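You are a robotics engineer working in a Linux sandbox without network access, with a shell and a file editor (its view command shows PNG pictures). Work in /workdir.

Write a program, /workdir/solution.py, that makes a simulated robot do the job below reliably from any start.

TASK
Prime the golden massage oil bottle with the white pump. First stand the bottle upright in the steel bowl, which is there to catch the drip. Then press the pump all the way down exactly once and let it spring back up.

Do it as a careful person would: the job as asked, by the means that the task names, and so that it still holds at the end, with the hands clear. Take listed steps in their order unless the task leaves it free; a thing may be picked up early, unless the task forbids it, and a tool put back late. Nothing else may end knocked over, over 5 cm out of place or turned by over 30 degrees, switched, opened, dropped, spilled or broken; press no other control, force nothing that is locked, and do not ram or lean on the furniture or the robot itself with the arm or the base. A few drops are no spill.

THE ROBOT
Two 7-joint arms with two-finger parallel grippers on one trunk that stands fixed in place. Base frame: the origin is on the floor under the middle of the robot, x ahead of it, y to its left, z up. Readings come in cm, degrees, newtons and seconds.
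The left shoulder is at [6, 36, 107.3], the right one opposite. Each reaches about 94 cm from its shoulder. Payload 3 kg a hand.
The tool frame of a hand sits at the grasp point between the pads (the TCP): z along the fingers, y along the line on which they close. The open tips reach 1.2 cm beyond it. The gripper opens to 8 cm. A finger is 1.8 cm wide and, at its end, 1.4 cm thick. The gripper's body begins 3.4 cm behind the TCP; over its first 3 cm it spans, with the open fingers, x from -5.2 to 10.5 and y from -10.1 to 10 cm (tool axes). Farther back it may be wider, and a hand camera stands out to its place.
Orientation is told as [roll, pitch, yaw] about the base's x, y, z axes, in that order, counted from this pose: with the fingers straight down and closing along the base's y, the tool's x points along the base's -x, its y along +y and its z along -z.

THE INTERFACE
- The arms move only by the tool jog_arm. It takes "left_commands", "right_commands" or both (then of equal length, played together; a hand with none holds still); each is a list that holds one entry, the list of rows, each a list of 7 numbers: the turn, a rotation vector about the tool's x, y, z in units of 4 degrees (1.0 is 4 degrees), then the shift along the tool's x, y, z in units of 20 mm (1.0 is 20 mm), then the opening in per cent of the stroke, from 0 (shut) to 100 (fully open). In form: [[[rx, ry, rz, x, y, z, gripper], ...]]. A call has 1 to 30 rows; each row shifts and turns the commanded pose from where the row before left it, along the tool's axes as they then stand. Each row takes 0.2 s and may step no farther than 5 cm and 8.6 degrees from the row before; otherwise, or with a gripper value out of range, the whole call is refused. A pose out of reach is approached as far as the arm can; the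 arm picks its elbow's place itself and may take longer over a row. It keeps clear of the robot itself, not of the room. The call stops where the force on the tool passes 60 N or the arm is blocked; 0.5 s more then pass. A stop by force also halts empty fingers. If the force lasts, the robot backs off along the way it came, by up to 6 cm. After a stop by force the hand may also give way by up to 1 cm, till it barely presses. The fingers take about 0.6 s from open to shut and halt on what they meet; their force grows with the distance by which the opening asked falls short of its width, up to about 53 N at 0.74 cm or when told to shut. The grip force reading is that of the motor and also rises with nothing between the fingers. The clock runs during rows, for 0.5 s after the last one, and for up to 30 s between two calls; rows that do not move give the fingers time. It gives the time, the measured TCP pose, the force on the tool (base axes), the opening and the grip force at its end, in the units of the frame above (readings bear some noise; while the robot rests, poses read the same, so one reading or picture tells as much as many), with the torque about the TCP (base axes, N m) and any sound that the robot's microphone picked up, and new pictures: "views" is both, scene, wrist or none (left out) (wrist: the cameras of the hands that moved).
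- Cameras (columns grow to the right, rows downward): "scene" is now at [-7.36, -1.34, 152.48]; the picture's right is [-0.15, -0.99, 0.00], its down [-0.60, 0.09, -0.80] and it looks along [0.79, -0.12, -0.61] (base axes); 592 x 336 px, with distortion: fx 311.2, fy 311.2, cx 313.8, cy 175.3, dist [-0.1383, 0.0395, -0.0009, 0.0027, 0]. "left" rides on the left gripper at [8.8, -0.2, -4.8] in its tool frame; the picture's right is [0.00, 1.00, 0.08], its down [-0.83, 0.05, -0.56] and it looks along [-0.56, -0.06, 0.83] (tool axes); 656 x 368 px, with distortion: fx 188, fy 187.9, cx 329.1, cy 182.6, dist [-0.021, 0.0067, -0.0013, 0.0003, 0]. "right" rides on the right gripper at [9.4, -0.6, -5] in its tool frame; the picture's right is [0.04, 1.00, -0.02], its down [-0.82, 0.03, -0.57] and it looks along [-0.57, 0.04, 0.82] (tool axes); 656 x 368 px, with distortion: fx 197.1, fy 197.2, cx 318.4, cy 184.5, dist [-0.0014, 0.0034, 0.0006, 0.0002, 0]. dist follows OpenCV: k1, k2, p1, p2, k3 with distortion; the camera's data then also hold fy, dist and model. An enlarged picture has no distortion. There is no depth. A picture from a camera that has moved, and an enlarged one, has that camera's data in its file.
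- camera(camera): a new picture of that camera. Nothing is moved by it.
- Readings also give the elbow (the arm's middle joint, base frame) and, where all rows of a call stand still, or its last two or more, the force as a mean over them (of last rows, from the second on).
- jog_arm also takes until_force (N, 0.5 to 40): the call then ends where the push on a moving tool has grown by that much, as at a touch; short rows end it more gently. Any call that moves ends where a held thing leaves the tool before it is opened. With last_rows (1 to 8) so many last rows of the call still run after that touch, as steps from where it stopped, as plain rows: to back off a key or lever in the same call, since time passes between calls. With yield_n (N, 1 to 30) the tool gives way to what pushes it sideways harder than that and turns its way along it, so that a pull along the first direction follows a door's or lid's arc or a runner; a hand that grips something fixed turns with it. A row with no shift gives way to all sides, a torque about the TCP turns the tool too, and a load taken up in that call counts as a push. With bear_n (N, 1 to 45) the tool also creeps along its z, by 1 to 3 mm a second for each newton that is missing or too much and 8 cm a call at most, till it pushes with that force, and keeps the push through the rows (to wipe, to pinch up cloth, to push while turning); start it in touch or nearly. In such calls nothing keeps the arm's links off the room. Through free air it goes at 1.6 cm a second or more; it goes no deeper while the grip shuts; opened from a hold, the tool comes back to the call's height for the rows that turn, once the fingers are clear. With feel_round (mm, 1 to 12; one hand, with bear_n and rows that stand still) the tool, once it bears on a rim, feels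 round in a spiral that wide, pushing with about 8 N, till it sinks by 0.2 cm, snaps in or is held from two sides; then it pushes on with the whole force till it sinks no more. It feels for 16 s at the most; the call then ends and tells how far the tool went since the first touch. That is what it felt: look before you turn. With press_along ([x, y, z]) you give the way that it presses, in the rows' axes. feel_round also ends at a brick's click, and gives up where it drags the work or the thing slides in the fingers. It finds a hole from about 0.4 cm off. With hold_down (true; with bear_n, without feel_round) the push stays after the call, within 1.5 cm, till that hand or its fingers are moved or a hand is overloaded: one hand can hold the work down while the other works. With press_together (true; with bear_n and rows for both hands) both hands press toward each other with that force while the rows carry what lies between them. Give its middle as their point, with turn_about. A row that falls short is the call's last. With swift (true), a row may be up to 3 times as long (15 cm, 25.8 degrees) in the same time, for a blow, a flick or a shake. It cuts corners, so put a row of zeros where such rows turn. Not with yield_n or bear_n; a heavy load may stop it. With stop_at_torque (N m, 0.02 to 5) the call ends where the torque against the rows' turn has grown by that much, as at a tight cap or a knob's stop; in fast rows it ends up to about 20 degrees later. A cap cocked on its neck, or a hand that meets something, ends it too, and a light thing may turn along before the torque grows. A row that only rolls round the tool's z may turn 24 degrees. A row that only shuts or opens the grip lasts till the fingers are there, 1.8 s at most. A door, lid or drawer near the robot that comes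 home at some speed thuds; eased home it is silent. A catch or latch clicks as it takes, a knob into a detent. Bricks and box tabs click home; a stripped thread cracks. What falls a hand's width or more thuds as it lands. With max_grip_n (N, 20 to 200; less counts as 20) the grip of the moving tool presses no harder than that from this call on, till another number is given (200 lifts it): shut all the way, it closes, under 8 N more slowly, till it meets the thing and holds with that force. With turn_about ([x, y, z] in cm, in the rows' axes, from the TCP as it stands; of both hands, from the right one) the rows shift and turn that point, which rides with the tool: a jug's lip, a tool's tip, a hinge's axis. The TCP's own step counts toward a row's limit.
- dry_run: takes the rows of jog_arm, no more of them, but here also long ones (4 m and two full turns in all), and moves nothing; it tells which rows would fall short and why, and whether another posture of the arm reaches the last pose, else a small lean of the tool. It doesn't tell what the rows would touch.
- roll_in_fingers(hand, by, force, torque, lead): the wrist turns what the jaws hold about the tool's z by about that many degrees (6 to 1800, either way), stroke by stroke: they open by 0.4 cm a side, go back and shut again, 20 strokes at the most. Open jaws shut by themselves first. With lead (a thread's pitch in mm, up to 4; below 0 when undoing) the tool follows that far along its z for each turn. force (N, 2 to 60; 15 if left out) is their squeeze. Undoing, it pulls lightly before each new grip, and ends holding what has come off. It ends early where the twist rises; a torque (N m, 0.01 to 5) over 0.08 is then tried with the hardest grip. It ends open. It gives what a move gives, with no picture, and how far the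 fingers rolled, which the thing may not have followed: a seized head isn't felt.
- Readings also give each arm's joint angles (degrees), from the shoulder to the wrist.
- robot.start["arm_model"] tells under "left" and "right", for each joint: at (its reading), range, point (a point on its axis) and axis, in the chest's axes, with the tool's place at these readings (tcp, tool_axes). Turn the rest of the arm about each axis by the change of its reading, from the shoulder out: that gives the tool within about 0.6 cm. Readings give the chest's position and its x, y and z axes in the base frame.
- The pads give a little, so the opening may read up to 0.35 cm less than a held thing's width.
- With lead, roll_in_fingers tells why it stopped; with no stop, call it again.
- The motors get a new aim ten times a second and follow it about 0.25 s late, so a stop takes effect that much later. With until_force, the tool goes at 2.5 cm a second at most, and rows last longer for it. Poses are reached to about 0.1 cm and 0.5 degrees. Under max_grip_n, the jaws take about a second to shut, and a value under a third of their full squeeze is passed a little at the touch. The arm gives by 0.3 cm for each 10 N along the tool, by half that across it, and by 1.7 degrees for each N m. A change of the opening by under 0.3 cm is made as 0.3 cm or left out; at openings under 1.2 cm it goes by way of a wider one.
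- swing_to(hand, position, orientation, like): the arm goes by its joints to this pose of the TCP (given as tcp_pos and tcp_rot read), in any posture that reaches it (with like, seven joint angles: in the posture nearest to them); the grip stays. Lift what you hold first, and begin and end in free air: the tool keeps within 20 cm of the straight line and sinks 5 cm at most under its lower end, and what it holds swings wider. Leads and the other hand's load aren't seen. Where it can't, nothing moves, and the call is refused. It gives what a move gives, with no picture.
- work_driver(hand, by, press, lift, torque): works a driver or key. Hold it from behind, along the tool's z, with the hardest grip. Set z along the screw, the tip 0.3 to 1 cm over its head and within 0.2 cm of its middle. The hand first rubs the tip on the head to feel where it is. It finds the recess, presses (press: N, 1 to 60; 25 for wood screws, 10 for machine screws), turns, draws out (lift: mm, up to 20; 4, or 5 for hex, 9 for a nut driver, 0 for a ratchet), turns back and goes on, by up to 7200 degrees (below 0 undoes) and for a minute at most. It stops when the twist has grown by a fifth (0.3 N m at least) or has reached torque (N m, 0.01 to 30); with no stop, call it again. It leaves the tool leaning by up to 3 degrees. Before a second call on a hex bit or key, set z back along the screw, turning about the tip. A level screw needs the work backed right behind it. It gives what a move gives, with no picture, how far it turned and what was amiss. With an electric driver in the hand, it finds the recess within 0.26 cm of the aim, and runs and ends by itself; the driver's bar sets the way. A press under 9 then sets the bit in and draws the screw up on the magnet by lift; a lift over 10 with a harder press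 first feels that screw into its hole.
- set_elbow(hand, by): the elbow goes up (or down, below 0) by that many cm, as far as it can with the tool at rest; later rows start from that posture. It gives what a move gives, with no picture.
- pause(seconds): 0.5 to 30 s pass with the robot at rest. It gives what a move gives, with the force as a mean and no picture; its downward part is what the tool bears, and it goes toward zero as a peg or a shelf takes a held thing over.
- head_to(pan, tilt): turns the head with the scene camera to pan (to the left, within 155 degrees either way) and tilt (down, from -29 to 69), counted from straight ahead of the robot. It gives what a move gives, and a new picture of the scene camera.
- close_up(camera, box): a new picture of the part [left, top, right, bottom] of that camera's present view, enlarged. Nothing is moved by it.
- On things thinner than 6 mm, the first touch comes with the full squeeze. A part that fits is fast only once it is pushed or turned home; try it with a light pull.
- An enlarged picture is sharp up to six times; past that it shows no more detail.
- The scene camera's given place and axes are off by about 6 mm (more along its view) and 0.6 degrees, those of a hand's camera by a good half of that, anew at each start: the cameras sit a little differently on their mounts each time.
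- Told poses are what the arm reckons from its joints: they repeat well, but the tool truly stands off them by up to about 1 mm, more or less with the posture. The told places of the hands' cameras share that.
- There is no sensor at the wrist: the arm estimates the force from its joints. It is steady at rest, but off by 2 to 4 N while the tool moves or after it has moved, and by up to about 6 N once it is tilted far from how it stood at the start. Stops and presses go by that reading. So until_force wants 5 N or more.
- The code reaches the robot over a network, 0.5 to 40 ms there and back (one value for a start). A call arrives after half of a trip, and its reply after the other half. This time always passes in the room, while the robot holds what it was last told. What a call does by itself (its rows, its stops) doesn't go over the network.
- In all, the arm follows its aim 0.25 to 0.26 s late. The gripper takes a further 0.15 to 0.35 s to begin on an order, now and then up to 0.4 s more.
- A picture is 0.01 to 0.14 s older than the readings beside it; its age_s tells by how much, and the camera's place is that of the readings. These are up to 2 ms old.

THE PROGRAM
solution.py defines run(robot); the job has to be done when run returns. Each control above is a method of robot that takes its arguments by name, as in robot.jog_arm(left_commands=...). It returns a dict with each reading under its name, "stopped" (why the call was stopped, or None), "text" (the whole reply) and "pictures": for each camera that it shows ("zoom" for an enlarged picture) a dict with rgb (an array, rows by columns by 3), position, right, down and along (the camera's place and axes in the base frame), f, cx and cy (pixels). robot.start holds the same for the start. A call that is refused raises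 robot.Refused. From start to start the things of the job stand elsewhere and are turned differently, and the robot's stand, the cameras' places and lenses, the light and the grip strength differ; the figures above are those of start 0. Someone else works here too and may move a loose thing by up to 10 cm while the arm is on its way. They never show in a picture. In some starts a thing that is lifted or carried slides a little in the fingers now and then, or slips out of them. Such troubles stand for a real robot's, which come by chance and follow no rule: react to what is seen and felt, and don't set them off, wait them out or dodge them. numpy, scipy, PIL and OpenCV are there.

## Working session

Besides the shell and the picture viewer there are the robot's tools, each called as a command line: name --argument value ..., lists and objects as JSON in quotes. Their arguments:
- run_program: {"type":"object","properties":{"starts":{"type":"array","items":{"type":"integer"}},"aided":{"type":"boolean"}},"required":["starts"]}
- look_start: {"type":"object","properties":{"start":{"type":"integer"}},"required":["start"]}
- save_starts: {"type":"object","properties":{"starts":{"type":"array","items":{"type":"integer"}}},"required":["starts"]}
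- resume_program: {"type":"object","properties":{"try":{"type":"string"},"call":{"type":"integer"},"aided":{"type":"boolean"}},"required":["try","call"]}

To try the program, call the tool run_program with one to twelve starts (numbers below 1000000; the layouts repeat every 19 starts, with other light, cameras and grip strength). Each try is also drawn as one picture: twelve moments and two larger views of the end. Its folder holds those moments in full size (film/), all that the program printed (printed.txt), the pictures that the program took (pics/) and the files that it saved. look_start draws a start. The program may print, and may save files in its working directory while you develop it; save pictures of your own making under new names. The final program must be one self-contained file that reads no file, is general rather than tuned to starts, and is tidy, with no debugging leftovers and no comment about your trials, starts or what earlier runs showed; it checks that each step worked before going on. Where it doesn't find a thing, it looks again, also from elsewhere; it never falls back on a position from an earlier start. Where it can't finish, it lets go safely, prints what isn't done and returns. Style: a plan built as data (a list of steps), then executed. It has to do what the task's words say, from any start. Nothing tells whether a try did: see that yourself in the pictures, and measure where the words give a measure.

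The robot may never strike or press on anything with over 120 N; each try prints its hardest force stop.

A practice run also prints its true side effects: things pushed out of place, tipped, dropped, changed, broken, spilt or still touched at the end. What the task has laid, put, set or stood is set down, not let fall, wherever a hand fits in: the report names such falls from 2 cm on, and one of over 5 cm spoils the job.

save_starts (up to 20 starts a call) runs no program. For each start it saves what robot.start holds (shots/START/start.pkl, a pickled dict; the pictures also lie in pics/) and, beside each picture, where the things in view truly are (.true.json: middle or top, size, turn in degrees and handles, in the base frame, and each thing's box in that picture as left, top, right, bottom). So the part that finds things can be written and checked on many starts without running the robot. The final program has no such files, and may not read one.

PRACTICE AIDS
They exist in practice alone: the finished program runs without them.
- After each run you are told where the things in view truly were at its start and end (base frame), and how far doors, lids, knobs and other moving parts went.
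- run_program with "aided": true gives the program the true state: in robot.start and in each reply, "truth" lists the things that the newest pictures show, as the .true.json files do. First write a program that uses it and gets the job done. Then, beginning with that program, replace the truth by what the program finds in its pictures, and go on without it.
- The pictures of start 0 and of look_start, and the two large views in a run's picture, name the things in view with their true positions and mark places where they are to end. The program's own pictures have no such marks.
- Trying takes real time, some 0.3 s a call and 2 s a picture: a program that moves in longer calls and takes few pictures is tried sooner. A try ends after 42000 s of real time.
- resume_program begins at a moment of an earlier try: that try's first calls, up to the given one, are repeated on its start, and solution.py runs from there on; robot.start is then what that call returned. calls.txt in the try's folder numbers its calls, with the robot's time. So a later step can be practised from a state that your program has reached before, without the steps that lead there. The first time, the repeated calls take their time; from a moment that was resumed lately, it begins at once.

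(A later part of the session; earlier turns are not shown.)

```bash
cd /workdir && ls && cat base.py lib.py aided2.py
```

```text
aided.py
aided2.py
base.py
kin.py
lib.py
mont.py
pics
runs
shots
showlog.py
solution.py
start0
summ.py
vis.py
import numpy as np, pickle
from scipy.spatial.transform import Rotation as Rot
R0=np.diag([-1.,1,-1])
def pose(r,h): return np.array(r[h+'_tcp_pos']), Rot.from_euler('xyz',r[h+'_tcp_rot'],degrees=True).as_matrix()@R0
def ori(r,p,y): return Rot.from_euler('xyz',[r,p,y],degrees=True).as_matrix()@R0
def aim(az,tilt,up=True):
    R=ori(0,-tilt,az)
    return R@np.diag([-1.,-1,1]) if up else R
def rows(p0,A,p1,B,g,step=3.,turn=7.):
    p1=np.array(p1,float)
    rv=Rot.from_matrix(A.T@B).as_rotvec()
    n=int(max(1,np.ceil(np.linalg.norm(p1-p0)/step),np.ceil(np.degrees(np.linalg.norm(rv))/turn)))
    out=[]
    for i in range(n):
        Ri=A@Rot.from_rotvec(rv*i/n).as_matrix()
        out.append([*(np.degrees(rv)/n/4),*(Ri.T@(p1-p0)/n/2),g])
    return [[list(map(float,r)) for r in out]]
def proj(c,P):
    d=np.asarray(P,float)-c['position']
    z=d@c['along'];x=d@c['right']/z;y=d@c['down']/z
    if 'dist' in c:
        k1,k2,p1,p2,k3=c['dist'];r2=x*x+y*y;k=1+r2*(k1+r2*(k2+r2*k3))
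        x,y=x*k+2*p1*x*y+p2*(r2+2*x*x),y*k+p1*(r2+2*y*y)+2*p2*x*y
    return np.stack([c['f']*x+c['cx'],c.get('fy',c['f'])*y+c['cy']],-1)
def zoom(robot,cam,P,rad,pic=None):
    c=pic or robot.camera(camera=cam)['pictures'][cam]
    u,v=proj(c,P); s=c['f']*rad/((np.array(P)-c['position'])@c['along'])
    H,W=c['rgb'].shape[:2]
    return robot.close_up(camera=cam,box=[int(max(0,u-s)),int(max(0,v-s)),int(min(W,u+s)),int(min(H,v+s))])
SH={'left':np.array([6,36,107.3]),'right':np.array([6,-36,107.3])}
def wrap(a,p=360): return (a+p/2)%p-p/2
def radial(h,p): d=np.array(p)-SH[h]; return np.degrees(np.arctan2(d[1],d[0]))
def stretch(h,p,az,tilt):
    z=aim(az,tilt)[:,2]; d=np.array(p)-20.7*z-SH[h]; a=d@z
    return np.hypot(a,np.linalg.norm(d-a*z)-8.8)
class A:
    def __init__(s,robot): s.robot=robot; s.r=robot.start; s.log=[]; s.T={}; s.g={'left':100,'right':100}; s.upd(s.r)
    def upd(s,r):
        for t in r.get('truth',[]): s.T[t['name']]=t
    def keep(s,tag,r,cam):
        s.upd(r); s.log.append(dict(tag=tag,cam=cam,pic=list(r['pictures'].values())[0] if cam not in r['pictures'] else r['pictures'][cam],T=dict(s.T),r={k:v for k,v in s.r.items() if k not in('pictures','text','truth','arm_model')}))
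        return s.log[-1]['pic']
    def look(s,tag,cam): return s.keep(tag,s.robot.camera(camera=cam),cam)
    def zoom(s,tag,cam,P,rad,pic): return s.keep(tag,zoom(s.robot,cam,P,rad,pic),cam)
    def jog(s,h,rw,tag='',**k):
        s.r=r=s.robot.jog_arm(**{h+'_commands':rw},**k); s.upd(r)
        print(tag,r['time_s'],h,r[h+'_tcp_pos'],r[h+'_tcp_rot'],'F',r[h+'_wrist_force'],'w',r[h+'_width'],r[h+'_gripper_force'],r['stopped'],[l for l in r['text'].split('\n') if not l.startswith(('left_','right_','chest','head','time','left j','right j'))])
    def go(s,h,p1,B,g=None,step=3.,turn=7.,tag='',**k):
        if g is not None: s.g[h]=g
        p,A=pose(s.r,h); rw=rows(p,A,p1,B,s.g[h],step,turn)[0]
        for i in range(0,len(rw),30):
            s.jog(h,[rw[i:i+30]],tag,**k)
            if s.r['stopped']: break
    def shift(s,h,d,n=1,still=0,tag='',**k):
        p,A=pose(s.r,h); s.jog(h,[[[0,0,0,*map(float,A.T@np.array(d)/2/n),s.g[h]]]*n+[[0,0,0,0,0,0,s.g[h]]]*still],tag,**k)
    def head(s): return np.array(s.T['massage oil pump']['handles'][0])
    def bowl(s): return np.array(s.T['rinsing bowl']['centre'])
    def say(s): print('   truth',s.T['massage oil bottle']['centre'],s.T['massage oil bottle']['tilt'],s.head(),s.T['massage oil pump']['now'],s.bowl())
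PARK={'left':([46,33,128],aim(-25,55)),'right':([46,-33,128],aim(25,55))}
def run(robot):
    a=A(robot)
    import contextlib
    try:
        with open('out.txt','w') as f, contextlib.redirect_stdout(f): job(a,robot)
    finally: pickle.dump(a.log,open('log.pkl','wb'))
PARK={'left':([50,42,125],aim(-20,45)),'right':([50,-42,125],aim(20,45))}
LIKE=[-135,61,135,143,-38,45,-180]
def rpy(R): return [float(x) for x in Rot.from_matrix(R@R0).as_euler('xyz',degrees=True)]
def ready(a,h):
    a.r=a.robot.swing_to(hand=h,position=PARK[h][0],orientation=rpy(PARK[h][1]),like=LIKE); print('ready',h,a.r['time_s'],a.r[h+'_tcp_pos'],a.r[h+'_joint angles'],a.r['stopped'])
def dry(a,h,path):
    p,A=pose(a.r,h); rw=[]
    for q,B in path:
        rw+=rows(p,A,q,B,100,30,45)[0]; p,A=np.array(q),B
    return a.robot.dry_run(**{h+'_commands':[rw]})['text']
CAM=np.array([9,0,-5.])
def job(a,robot):
    for h in PARK: ready(a,h)
    a.r=robot.head_to(pan=0,tilt=35); c=a.keep('survey',a.r,'scene')
    m=(a.head()+a.bowl())/2-[0,0,2]; a.zoom('surveyz','scene',m,14,c)
    for h in PARK: c=a.look('survey',h)
    for k in range(3):
        b=a.head(); w=a.bowl(); a.say()
        noz=a.T['massage oil bottle']['yaw']-90
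        C=[]; g=b-[0,0,2.5]; top=np.array([*w[:2],g[2]+9.5])
        for hh in SH:
            for d in range(-60,61,5):
                az=radial(hh,b)+d; off=abs(wrap(az-noz,180)); toward=abs(wrap(az-noz))>90
                for tilt in (22,28,34,40,46):
                    if off>(15 if toward else 20+tilt) or toward and tilt>22: continue
                    st=max(stretch(hh,g+[0,0,9.5],az,tilt),stretch(hh,top,radial(hh,top),tilt))
                    C.append((round(max(0,st-68)**2+(d/15)**2+(off/(10 if toward else 25))**2+((tilt-28)/10)**2,1),hh,round(az),tilt,round(st,1),d,round(off)))
        C.sort()
        for c in C[:25]:
            _,hh,az,tilt=c[:4]; R=aim(az,tilt); R2=aim(radial(hh,top),tilt)
            t=dry(a,hh,[(b+[0,0,20]-R@CAM,R),(b+[0,0,12]-R@CAM,R),(g-5*R[:,2],R),(g,R),(g+[0,0,9.5],R),(top,R2),(top-[0,0,9.5],R2)])
            print('cand',[float(x) if not isinstance(x,str) else x for x in c],t[:150])
            if 'every row' in t: break
        else: return
        if k and hh!=h: ready(a,h)
        h=hh; o='left' if h=='right' else 'right'
        if k==0:
            a.go(h,np.array([*w[:2],b[2]+17])-R2@CAM,R2,tag='bowl'); c=a.look('bowl',h); a.zoom('pads',h,pose(a.r,h)[0],4.2,c)
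        a.go(h,b+[0,0,20]-R@CAM,R,tag='hover'); c=a.look('hover',h); a.say()
        if np.linalg.norm(a.head()-b)>.3: continue
        a.zoom('hoverz',h,b,6,c)
        a.go(h,b+[0,0,12]-R@CAM,R,tag='pre'); c=a.look('pre',h); a.say()
        if np.linalg.norm(a.head()-b)>.3: continue
        a.zoom('prez',h,b,4,c)
        a.go(h,g-6*R[:,2],R,step=1,tag='pre2'); a.go(h,g,R,step=.5,tag='at',until_force=8); c=a.look('at',h); a.say()
        if np.linalg.norm(a.head()-b)<.3: break
        a.go(h,g-10*R[:,2],R,tag='moved'); a.look('moved',h)
    print(a.r[h+'_joint angles'])
    a.g[h]=0; a.shift(h,[0,0,0],still=2,tag='shut',max_grip_n=200); a.look('shut',h); a.say()
    for dz in (1.5,8):
        a.shift(h,[0,0,dz],n=6,still=3,tag='lift')
    a.look('lifted',h); a.say()
    if a.r[h+'_width']<.5: return
    for k in range(2):
        w=a.bowl(); top=np.array([*w[:2],g[2]+9.5]); R=aim(radial(h,top),tilt)
        a.go(h,top,R,step=1.5,turn=4,tag='over'); a.look('over',h); a.say()
        if np.linalg.norm(a.bowl()-w)<.3: break
    print(a.r[h+'_joint angles'])
    a.look('over',o); a.look('over','scene')
    if a.r[h+'_width']<.5: return
    a.go(h,top-[0,0,7.5],R,step=1,tag='low'); a.look('low',h); a.say()
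    f0=a.r[h+'_wrist_force'][2]
    for k in range(14):
        a.shift(h,[0,0,-.25],still=3,tag='down')
        if a.r[h+'_wrist_force'][2]-f0>3: break
    a.g[h]=100; a.shift(h,[0,0,0],tag='open')
    a.go(h,pose(a.r,h)[0]-R[:,2]*7,R,step=1,tag='back'); a.go(h,np.array([*w[:2],b[2]+12.5])-R@CAM,R); c=a.look('placed',h); a.say()
    b=a.head(); a.zoom('placedz',h,b,4,c)
    tip=R@np.array([-.9,0,1.2])
    a.go(h,b+[0,0,2]-tip,R,g=0,step=1,tag='abovepump');a.go(h,b+[0,0,.5]-tip,R,g=0,step=1,tag='abovepump')
    f0=a.r[h+'_wrist_force'][2]
    for k in range(12):
        a.shift(h,[0,0,-.5],n=2,still=3,tag='press')
        if a.r[h+'_wrist_force'][2]-f0>42: break
    a.look('pressed',h); a.say()
    a.shift(h,[0,0,8],n=12,tag='up')
    a.go(h,*PARK[h],tag='park')
```

```bash
cd /workdir && cat vis.py kin.py /tmp/pad.py /tmp/bot.py showlog.py mont.py; ls runs | head -80
```

```text
import cv2
import numpy as np
from scipy.ndimage import gaussian_filter1d, map_coordinates
from scipy.optimize import least_squares


class View:
    def __init__(self, picture, offset=0.0):
        self.rgb = picture["rgb"].astype(np.float32)
        self.position = np.asarray(picture["position"], float) + offset
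        self.axes = np.array([picture["right"], picture["down"], picture["along"]], float)
        self.focal = np.array([picture["f"], picture.get("fy", picture["f"])], float)
        self.middle = np.array([picture["cx"], picture["cy"]], float)
        self.dist = picture.get("dist")
        self.size = np.array(self.rgb.shape[1::-1])
        smooth = cv2.GaussianBlur(self.rgb, (0, 0), 0.8)
        self.light = np.log(smooth + 12.0)
        red, green, blue = np.moveaxis(smooth, 2, 0)
        self.gold = (np.minimum(red, green) - blue) / (np.maximum(red, green) + 12.0)
        self.dark = -self.light.mean(2)

    def project(self, points):
        local = (np.asarray(points, float) - self.position) @ self.axes.T
        depth = np.maximum(local[..., 2], 1e-3)
        x, y = local[..., 0] / depth, local[..., 1] / depth
        if self.dist is not None:
            k1, k2, p1, p2, k3 = self.dist
            r2 = x * x + y * y
            gain = 1 + r2 * (k1 + r2 * (k2 + r2 * k3))
            x, y = (x * gain + 2 * p1 * x * y + p2 * (r2 + 2 * x * x),
                    y * gain + 2 * p2 * x * y + p1 * (r2 + 2 * y * y))
        return np.stack([x, y], -1) * self.focal + self.middle

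def sample(image, pixels):
    return map_coordinates(image, [pixels[..., 1], pixels[..., 0]], order=1, cval=np.nan)

def normals(view, points, tangents):
    pixels = view.project(points)
    along = view.project(points + 0.01 * tangents) - pixels
    along /= np.linalg.norm(along, axis=-1, keepdims=True) + 1e-12
    return pixels, np.stack([-along[..., 1], along[..., 0]], -1)

def edges(image, pixels, out, reach, signed=True):
    steps = np.arange(-reach - 2, reach + 2.01, 0.5)
    prof = sample(image, pixels[:, None] + steps[:, None] * out[:, None])
    drop = -gaussian_filter1d(prof, 1.5, axis=1, order=1)*2
    drop = np.nan_to_num(drop if signed else np.abs(drop))
    k = np.argmax((drop*np.exp(-.5*(steps/reach/1.2)**2))[:, 3:-3], 1) + 3
    i = np.arange(len(k)); a, b, c = drop[i, k - 1], drop[i, k], drop[i, k + 1]
    sub = np.clip(0.5 * (a - c) / np.minimum(a - 2 * b + c, -1e-9), -1, 1)
    return steps[k] + 0.5 * sub, b

def ring(r, z, n=72):
    a = np.linspace(0, 2*np.pi, n, endpoint=False)
    return np.stack([r*np.cos(a), r*np.sin(a), np.full(n, z)], 1)

def silhouette(view, cloud, n=120):
    pix = view.project(cloud)
    idx = cv2.convexHull(pix.astype(np.float32), clockwise=True, returnPoints=False).ravel()
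    idx = np.r_[idx, idx[0]]
    run = np.r_[0, np.cumsum(np.linalg.norm(np.diff(pix[idx], axis=0), axis=1))]
    at = (np.arange(n) + .5) / n * run[-1]
    k = np.searchsorted(run, at) - 1
    return idx[k], idx[k+1], ((at - run[k]) / (run[k+1] - run[k]))[:, None]
from base import *
from scipy.optimize import least_squares
S=pickle.load(open('shots/0/start.pkl','rb')); M=S['arm_model']
def fk(h,q):
    m=M[h]; R=np.eye(3); t=np.zeros(3); pts=[]
    for a,p,q0,qi in zip(m['axis'],m['point'],m['at'],q):
        pts.append(R@p+t+[0,0,107.3])
        Ri=Rot.from_rotvec(np.array(a)*np.radians(qi-q0)).as_matrix()
        t=t+R@(p-Ri@p); R=R@Ri
    return R@m['tcp']+t+[0,0,107.3], R@np.array(m['tool_axes']).T, pts
def ik(h,p,R,q0,ey=None):
    def f(q):
        P,A,pts=fk(h,q); return np.r_[P-p,30*Rot.from_matrix(A.T@R).as_rotvec(),(0.001*(q-q0) if ey is None else [.1*(pts[3][1]-ey)])]
    r=least_squares(f,q0); return r.x,r.cost
if __name__=='__main__':
    print(fk('left',[42.8, 37.9, -27.6, 83.3, 25.6, 23.4, -189.8])[0])
    for p,az,t in [((48,44,126),-15,45),((50,42,125),-20,45),((52,42,125),-20,45)]:
        for ey in (50,55,60):
            q,c=ik('left',np.array(p),aim(az,t),np.array([-110,40,100,140,-60,30,-150.]),ey)
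            print(p,ey,q.round(0),round(c,4),fk('left',q)[2][3].round(0), fk('right',q)[0].round(1))
    L=pickle.load(open('runs/003_start0/log.pkl','rb')); c1=L[5]['pictures']['right']
    L=pickle.load(open('runs/002_start0/log.pkl','rb')); c2=L[2]['pictures']['left']; c3=L[3]['pictures']['left']
    obs=[(c1,((1105-721.6)/1.1,(1104-820.6)/1.1)),(c2,(483/1.2,(838-447.6)/1.2)),(c3,((1285-787.2)/1.2,(872-447.6)/1.2))]
    r=least_squares(lambda P:np.concatenate([proj(c,P)-u for c,u in obs]),[90,10,140.]); print(r.x,r.fun.round(1))
    obs=[(c2,(223/1.2,(775-447.6)/1.2)),(c3,((984-787.2)/1.2,(808-447.6)/1.2))]
    r=least_squares(lambda P:np.concatenate([proj(c,P)-u for c,u in obs]),[90,-50,140.]); print(r.x,r.fun.round(1))
import sys,glob,pickle; sys.path.insert(0,'/workdir')
from vis import *; from base import pose
from mont import mont
D=[]
for f in sorted(glob.glob('runs/00[68]_*/log.pkl')):
    for l in pickle.load(open(f,'rb')):
        if l['tag']=='pads': D.append((f,l)); break
def model(m):
    hx,zb,zt,t,t2,zi,hx2=m
    segs=[((hx,t-.1,zt),(hx,.1,zt)),((.5,0,zi),(-.4,0,zi)),((-hx2,0,0.),(-hx2,0,zb+.1)),((-hx,.1,zb),(-hx,t-.2,zb)),((-hx+.25,t2,zb),(hx-.2,t2,zb)),((hx,t,zb+.15),(hx,t,zt-.25))]
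    P=[];T=[];I=[]
    for s in(1,-1):
        for j,(a,b) in enumerate(segs):
            a,b=[(np.array(q)+[0,4,0])*[1,s,1] for q in (a,b)]
            for u in np.linspace(0,1,8): P.append(a+(b-a)*u);T.append((b-a)*s);I.append(j)
    return np.array(P),np.array(T),np.array(I)
m=np.array([.875,-.65,1.0,.85,.85,1.2,.875])
V=[(View(l['pic']),*pose(l['r'],l['cam'])) for f,l in D]
O=[]
P,T,I=model(m)
g=np.arange(-1.5,1.51,.125); G=np.stack(np.meshgrid(g,g,g),-1).reshape(-1,3)
for v,p,R in V:
    _,out=normals(v,P@R.T+p,T@R.T); px=v.project((P-G[:,None])@R.T+p); w=.12*v.focal[0]/10
    c=np.clip(np.nan_to_num(sample(v.dark,px-w*out)-sample(v.dark,px+w*out)),-.2,.35).mean(1); O.append(G[c.argmax()]); 
O=np.array(O)
for reach in (7,5,3,2,2):
    P,T,I=model(m); E=[]
    for (v,p,R),o in zip(V,O):
        px,out=normals(v,(P-o)@R.T+p,T@R.T); d,s=edges(v.dark,px,out,reach); E.append((px+d[:,None]*out,out,s>.03))
    def res(x):
        P=model(x[:7])[0]
        return np.concatenate([((v.project((P-o)@R.T+p)-e)*n).sum(1)[k] for (v,p,R),o,(e,n,k) in zip(V,x[7:].reshape(-1,3),E)]+[[100*(x[5]-1.2)]])
    r=least_squares(res,np.r_[m,O.ravel()],loss='soft_l1',f_scale=.5); m=r.x[:7];O=r.x[7:].reshape(-1,3)
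    print(m.round(3),np.median(abs(r.fun)))
ims=[]
for (f,l),o,e in zip(D,O,E):
    print(f,l['cam'],o.round(2),e[2].mean().round(2),l['r'][l['cam']+'_width'])
    im=l['pic']['rgb'].copy()
    for q,k in zip(e[0],e[2]): cv2.circle(im,tuple(np.round(q).astype(int)),1,(0,255,0) if k else (255,0,0),-1)
    ims.append(im)
print(O.mean(0),O.std(0)); mont(ims[:4],'/tmp/m.png',2,1)
pickle.dump({(f,l['cam']):o for (f,l),o in zip(D,O)},open('/tmp/off.pkl','wb'))
import sys,glob,pickle; sys.path.insert(0,'/workdir')
from vis import *; from base import pose
from mont import mont
# profile from the side views
L=pickle.load(open('runs/003_start0/log.pkl','rb')); L2=pickle.load(open('runs/002_start0/log.pkl','rb'))
VS=[View(L[6]['pictures']['zoom']),View(L[7]['pictures']['zoom']),View(L[5]['pictures']['right']),View(L2[4]['pictures']['zoom']),View(L2[3]['pictures']['left']),View(L2[0]['pictures']['zoom'])]
grp=[0,0,0,1,1,2]
def cloud(m): return np.concatenate([ring(r,z) for r,z in [(m[0],0),(m[1],m[2]),(m[1],m[3]),(m[4],11),(m[5],11.7),(m[6],12.4)]])
m=np.array([3.7,4.03,.4,10.3,3.8,3.1,1.6]); O=np.array([[71.1,3.8,90.2],[71.1,3.8,90.9],[71.1,4.8,90.]])
for k,j in enumerate((1,4,5)):
    v=VS[j]; C=cloud(m); a,b,u=silhouette(v,C+O[k]); P=C[a]*(1-u)+C[b]*u; _,out=normals(v,P+O[k],C[b]-C[a])
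    g=np.arange(-3,3.01,.25); G=np.stack(np.meshgrid(g,g,g),-1).reshape(-1,3); px=v.project(P+O[k]+G[:,None])
    O[k]+=G[np.nan_to_num(sample(v.gold,px-3*out)-sample(v.gold,px+3*out)).mean(1).argmax()]
for reach in (10,6,4,3,3):
    C=cloud(m);E=[]
    for v,k in zip(VS,grp):
        a,b,u=silhouette(v,C+O[k],300); px,out=normals(v,C[a]*(1-u)+C[b]*u+O[k],C[b]-C[a]); d,s=edges(v.gold,px,out,reach); E.append((a,b,u,px+d[:,None]*out,out,s>.03))
    def res(x):
        C=cloud(x[:7]);O=x[7:].reshape(-1,3)
        return np.concatenate([((v.project(C[a]*(1-u)+C[b]*u+O[k])-e)*n).sum(1)[ok] for v,k,(a,b,u,e,n,ok) in zip(VS,grp,E)]+[[100*(x[1]-4.0)]])
    r=least_squares(res,np.r_[m,O.ravel()],loss='cauchy',f_scale=.7); m=r.x[:7];O=r.x[7:].reshape(-1,3)
print(m.round(2),O.round(2),np.median(abs(r.fun)))
off=pickle.load(open('/tmp/off.pkl','rb'))
B=cloud(m); H=np.concatenate([ring(r,z) for r,z in [(1.56,16.7),(1.56,17.75)]])
rows=[]
for (f,cam),o in off.items():
    for l in pickle.load(open(f,'rb')):
        if l['tag'] in('hoverz','prez') and l['cam']==cam:
            p,R=pose(l['r'],cam); v=View(l['pic'],R@o); t=np.array(l['T']['massage oil pump']['handles'][0])-[0,0,17.9]; res_=[]
            for C,sg in((B,1),(H,-1)):
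                x=t.copy()
                for reach in(20,8,3):
                    a,b,u=silhouette(v,C+x); P=C[a]*(1-u)+C[b]*u; px,out=normals(v,P+x,C[b]-C[a]); d,s=edges(sg*v.gold,px,out,reach); e=px+d[:,None]*out
                    r=least_squares(lambda x:((v.project(P+x)-e)*out).sum(1)[s>.03],x,loss='cauchy',f_scale=reach/4); x=r.x
                res_+=[*(R.T@(x-t)),x[2]-t[2],(abs(r.fun)<1.5).sum()/len(P)]
            rows.append([l['tag']=='prez']+res_); print(f[5:-8],l['tag'],cam,np.round(res_,2))
rows=np.array(rows,float)
for k in(0,1): print(np.median(rows[rows[:,0]==k],0).round(2),rows[rows[:,0]==k].std(0).round(2))
import pickle,sys,glob,cv2
from mont import mont
cols=int(sys.argv[1]); sc=float(sys.argv[2]); tags=sys.argv[3].split(',')
ims=[]
for f in sys.argv[4:]:
    for l in pickle.load(open(f+'/log.pkl','rb')):
        if tags==['all'] or l['tag'] in tags:
            im=l['pic']['rgb'].copy(); cv2.putText(im,f"{f.split('/')[-1]} {l['tag']} {l['cam']}",(5,20),0,.6,(255,0,0),2); ims.append(im)
mont(ims,'/tmp/m.png',cols,sc)
import sys
from PIL import Image, ImageDraw
def mont(files,out,cols=2,scale=1.0):
    ims=[Image.open(f).convert('RGB') if isinstance(f,str) else Image.fromarray(f) for f in files]
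    w=max(i.width for i in ims);h=max(i.height for i in ims)
    W=Image.new('RGB',(w*cols,h*((len(ims)+cols-1)//cols)))
    for i,im in enumerate(ims):
        if isinstance(files[i],str): ImageDraw.Draw(im).text((3,3),files[i][-34:],fill=(255,0,0))
        W.paste(im,((i%cols)*w,(i//cols)*h))
    W.resize((int(W.width*scale),int(W.height*scale)),Image.LANCZOS).save(out)
if __name__=='__main__': mont(sys.argv[4:],sys.argv[1],int(sys.argv[2]),float(sys.argv[3]))
002_start0
003_start0
005_start0
006_start1
006_start13
006_start2
006_start3
006_start4
006_start5
006_start6
006_start7
006_start8
006_start9
007_start6
008_start10
008_start11
008_start12
008_start14
008_start15
008_start16
008_start17
008_start18
008_start20
008_start23
008_start3
008_start6
009_start12
```

```bash
cd /workdir && python showlog.py 3 0.85 all runs/008_start15
```

```text
(no output)
```

View /tmp/m.png

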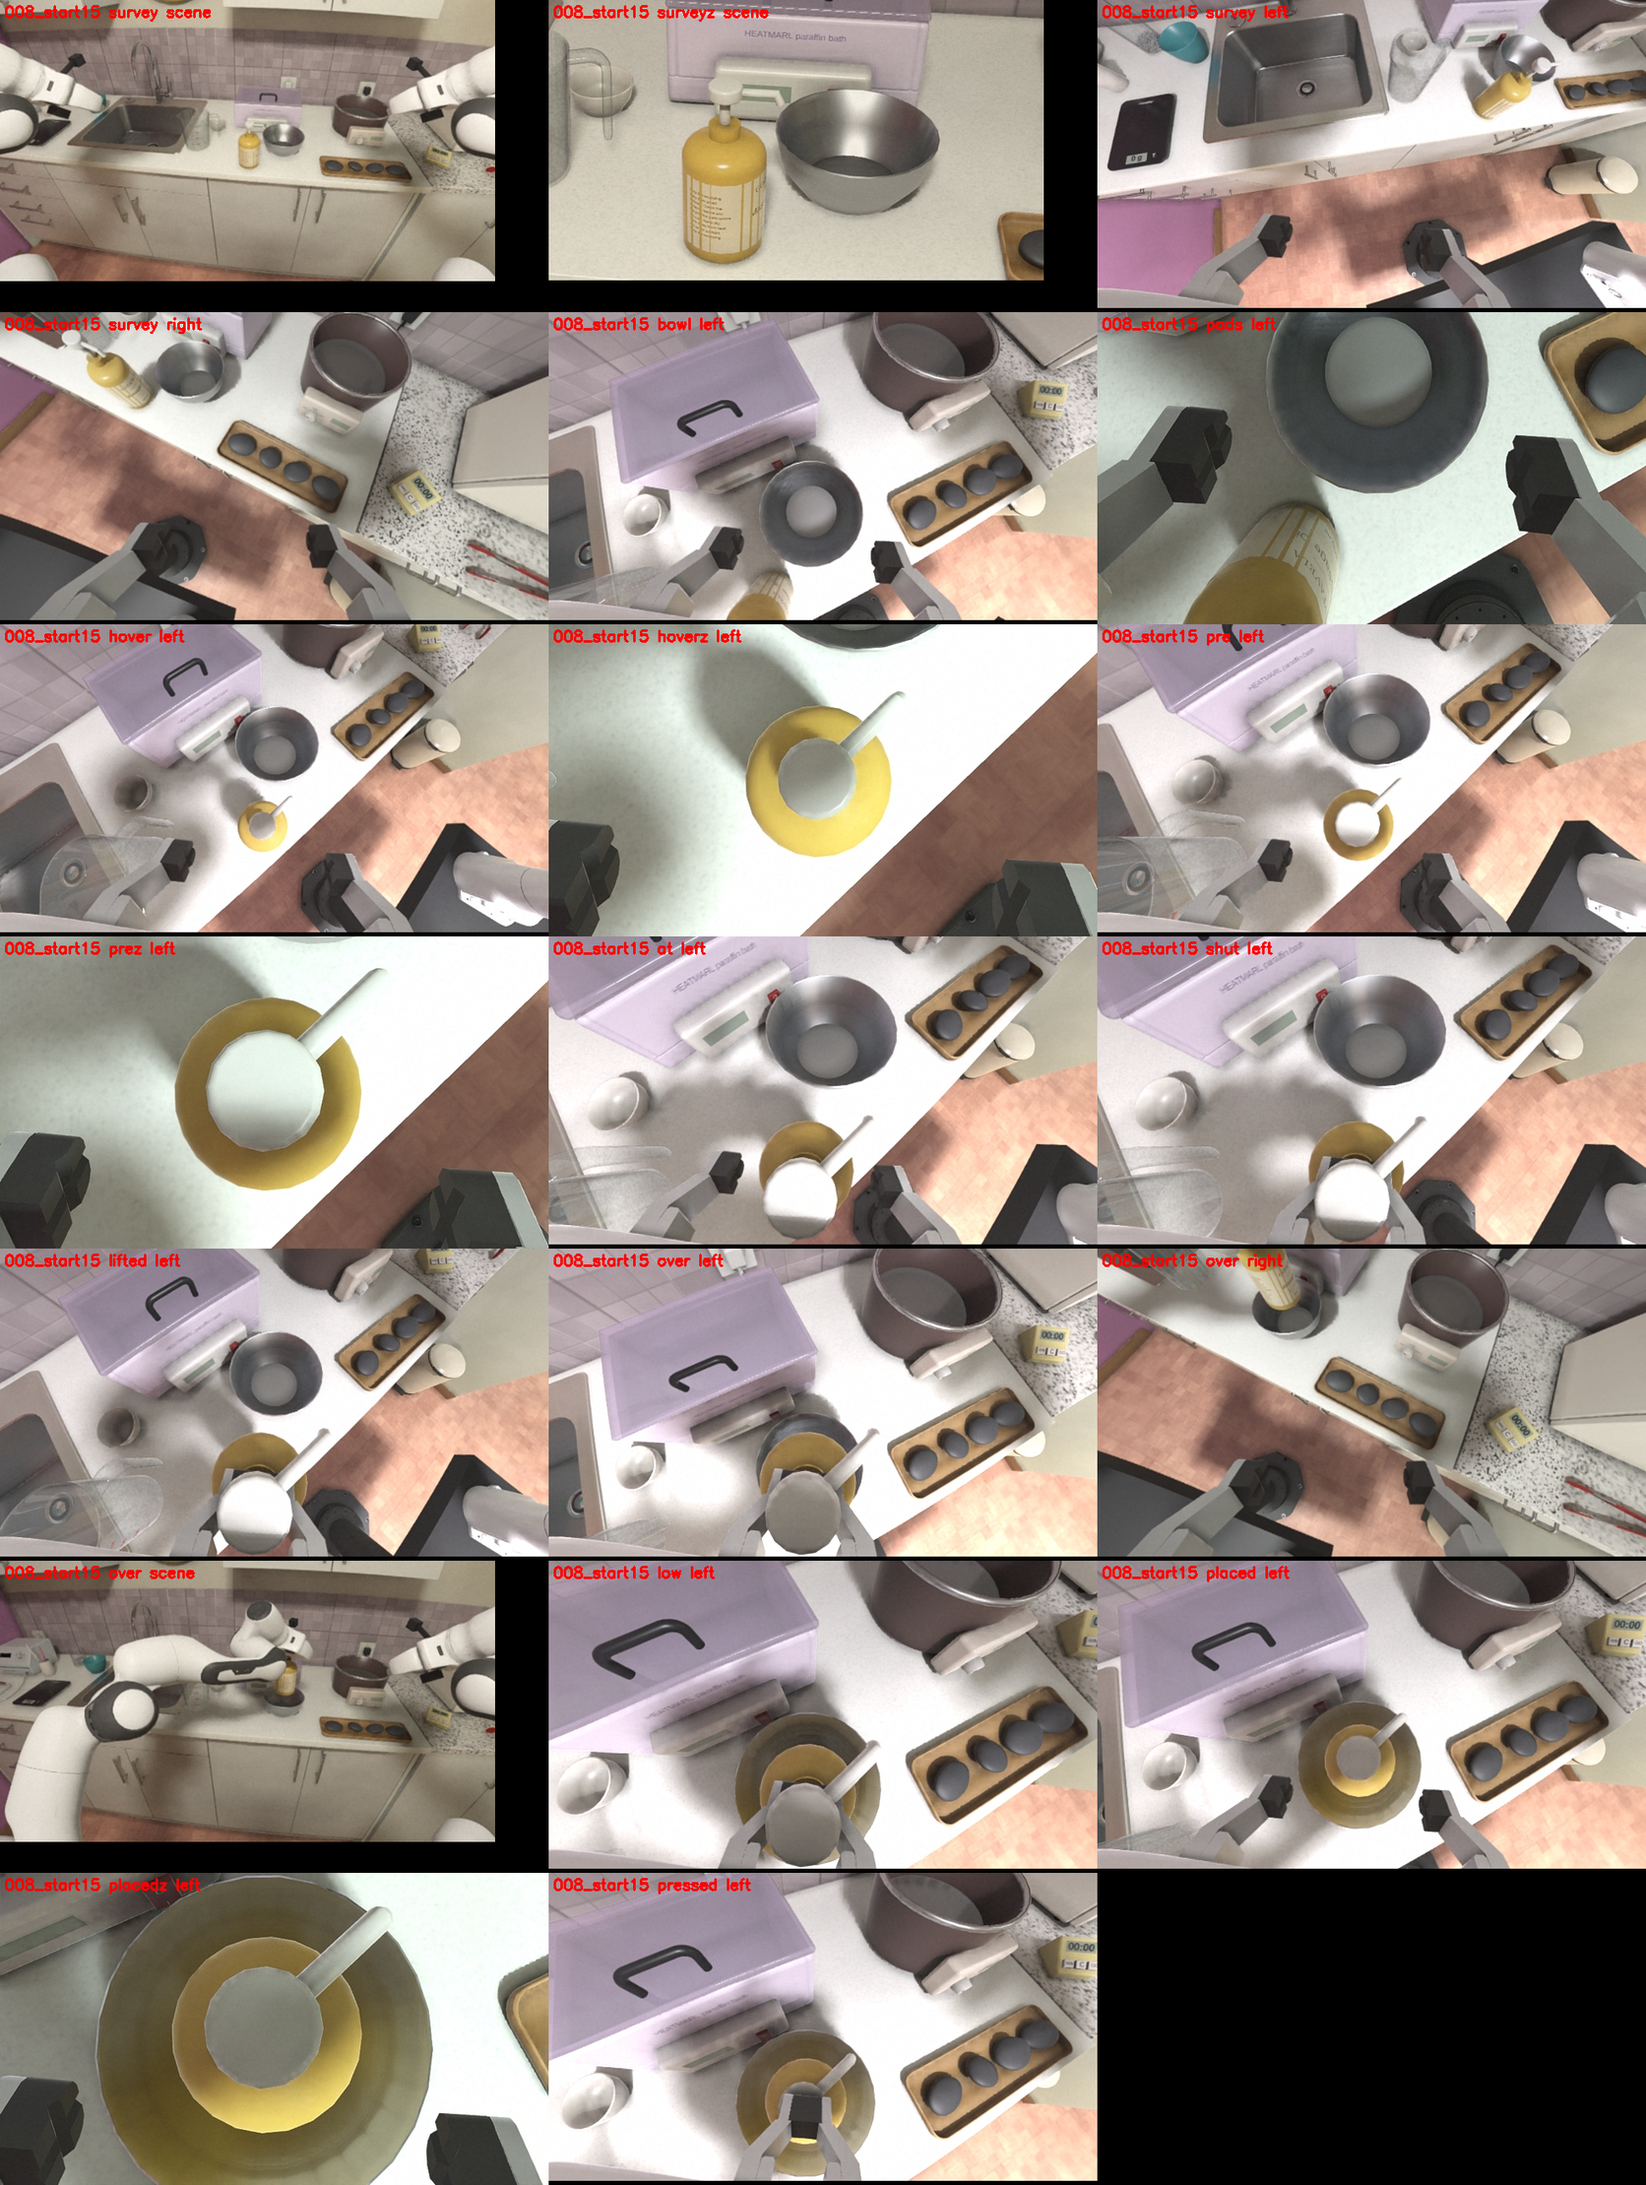

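```bash
cd /workdir && python showlog.py 4 0.7 surveyz runs/006_* runs/008_start1[0-8]; python - <<'E'
import pickle
L=pickle.load(open('runs/008_start15/log.pkl','rb'))
for k,v in L[0]['T'].items(): print(k,{a:b for a,b in v.items() if a in('centre','size','yaw')})
print(L[0]['T']['massage oil bottle']);print(L[0]['T']['rinsing bowl'])
print([ (l['tag'],l['cam']) for l in pickle.load(open('runs/006_start1/log.pkl','rb'))])
E
```

```text
massage oil bottle {'centre': [67.5, -1.3, 98.6], 'size': [8.0, 7.8, 13.7], 'yaw': -4.0}
rinsing bowl {'centre': [76.8, -15.2, 95.2], 'size': [17.0, 16.2, 7.1], 'yaw': 66.0}
massage oil pump {'centre': [67.5, -1.9, 108.6]}
massage stone {'centre': [62.0, -57.3, 93.1], 'size': [7.4, 5.5, 2.1], 'yaw': 81.0}
stone tray {'centre': [63.4, -45.5, 92.4], 'size': [34.0, 11.0, 1.4], 'yaw': 83.0}
stone heater dial {'centre': [77.7, -47.8, 95.7]}
{'name': 'massage oil bottle', 'centre': [67.5, -1.3, 98.6], 'size': [8.0, 7.8, 13.7], 'yaw': -4.0, 'tilt': 0, 'foot_top_z': [91.7, 105.4]}
{'name': 'rinsing bowl', 'centre': [76.8, -15.2, 95.2], 'size': [17.0, 16.2, 7.1], 'yaw': 66.0, 'tilt': 0, 'foot_top_z': [91.7, 98.8]}
[('survey', 'scene'), ('surveyz', 'scene'), ('survey', 'left'), ('survey', 'right'), ('hover', 'right'), ('hoverz', 'right'), ('pads', 'right'), ('pre', 'right'), ('at', 'right'), ('lifted', 'right'), ('over', 'right'), ('over', 'left'), ('over', 'scene'), ('low', 'right'), ('placed', 'right'), ('placedz', 'right'), ('pressed', 'right')]
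```

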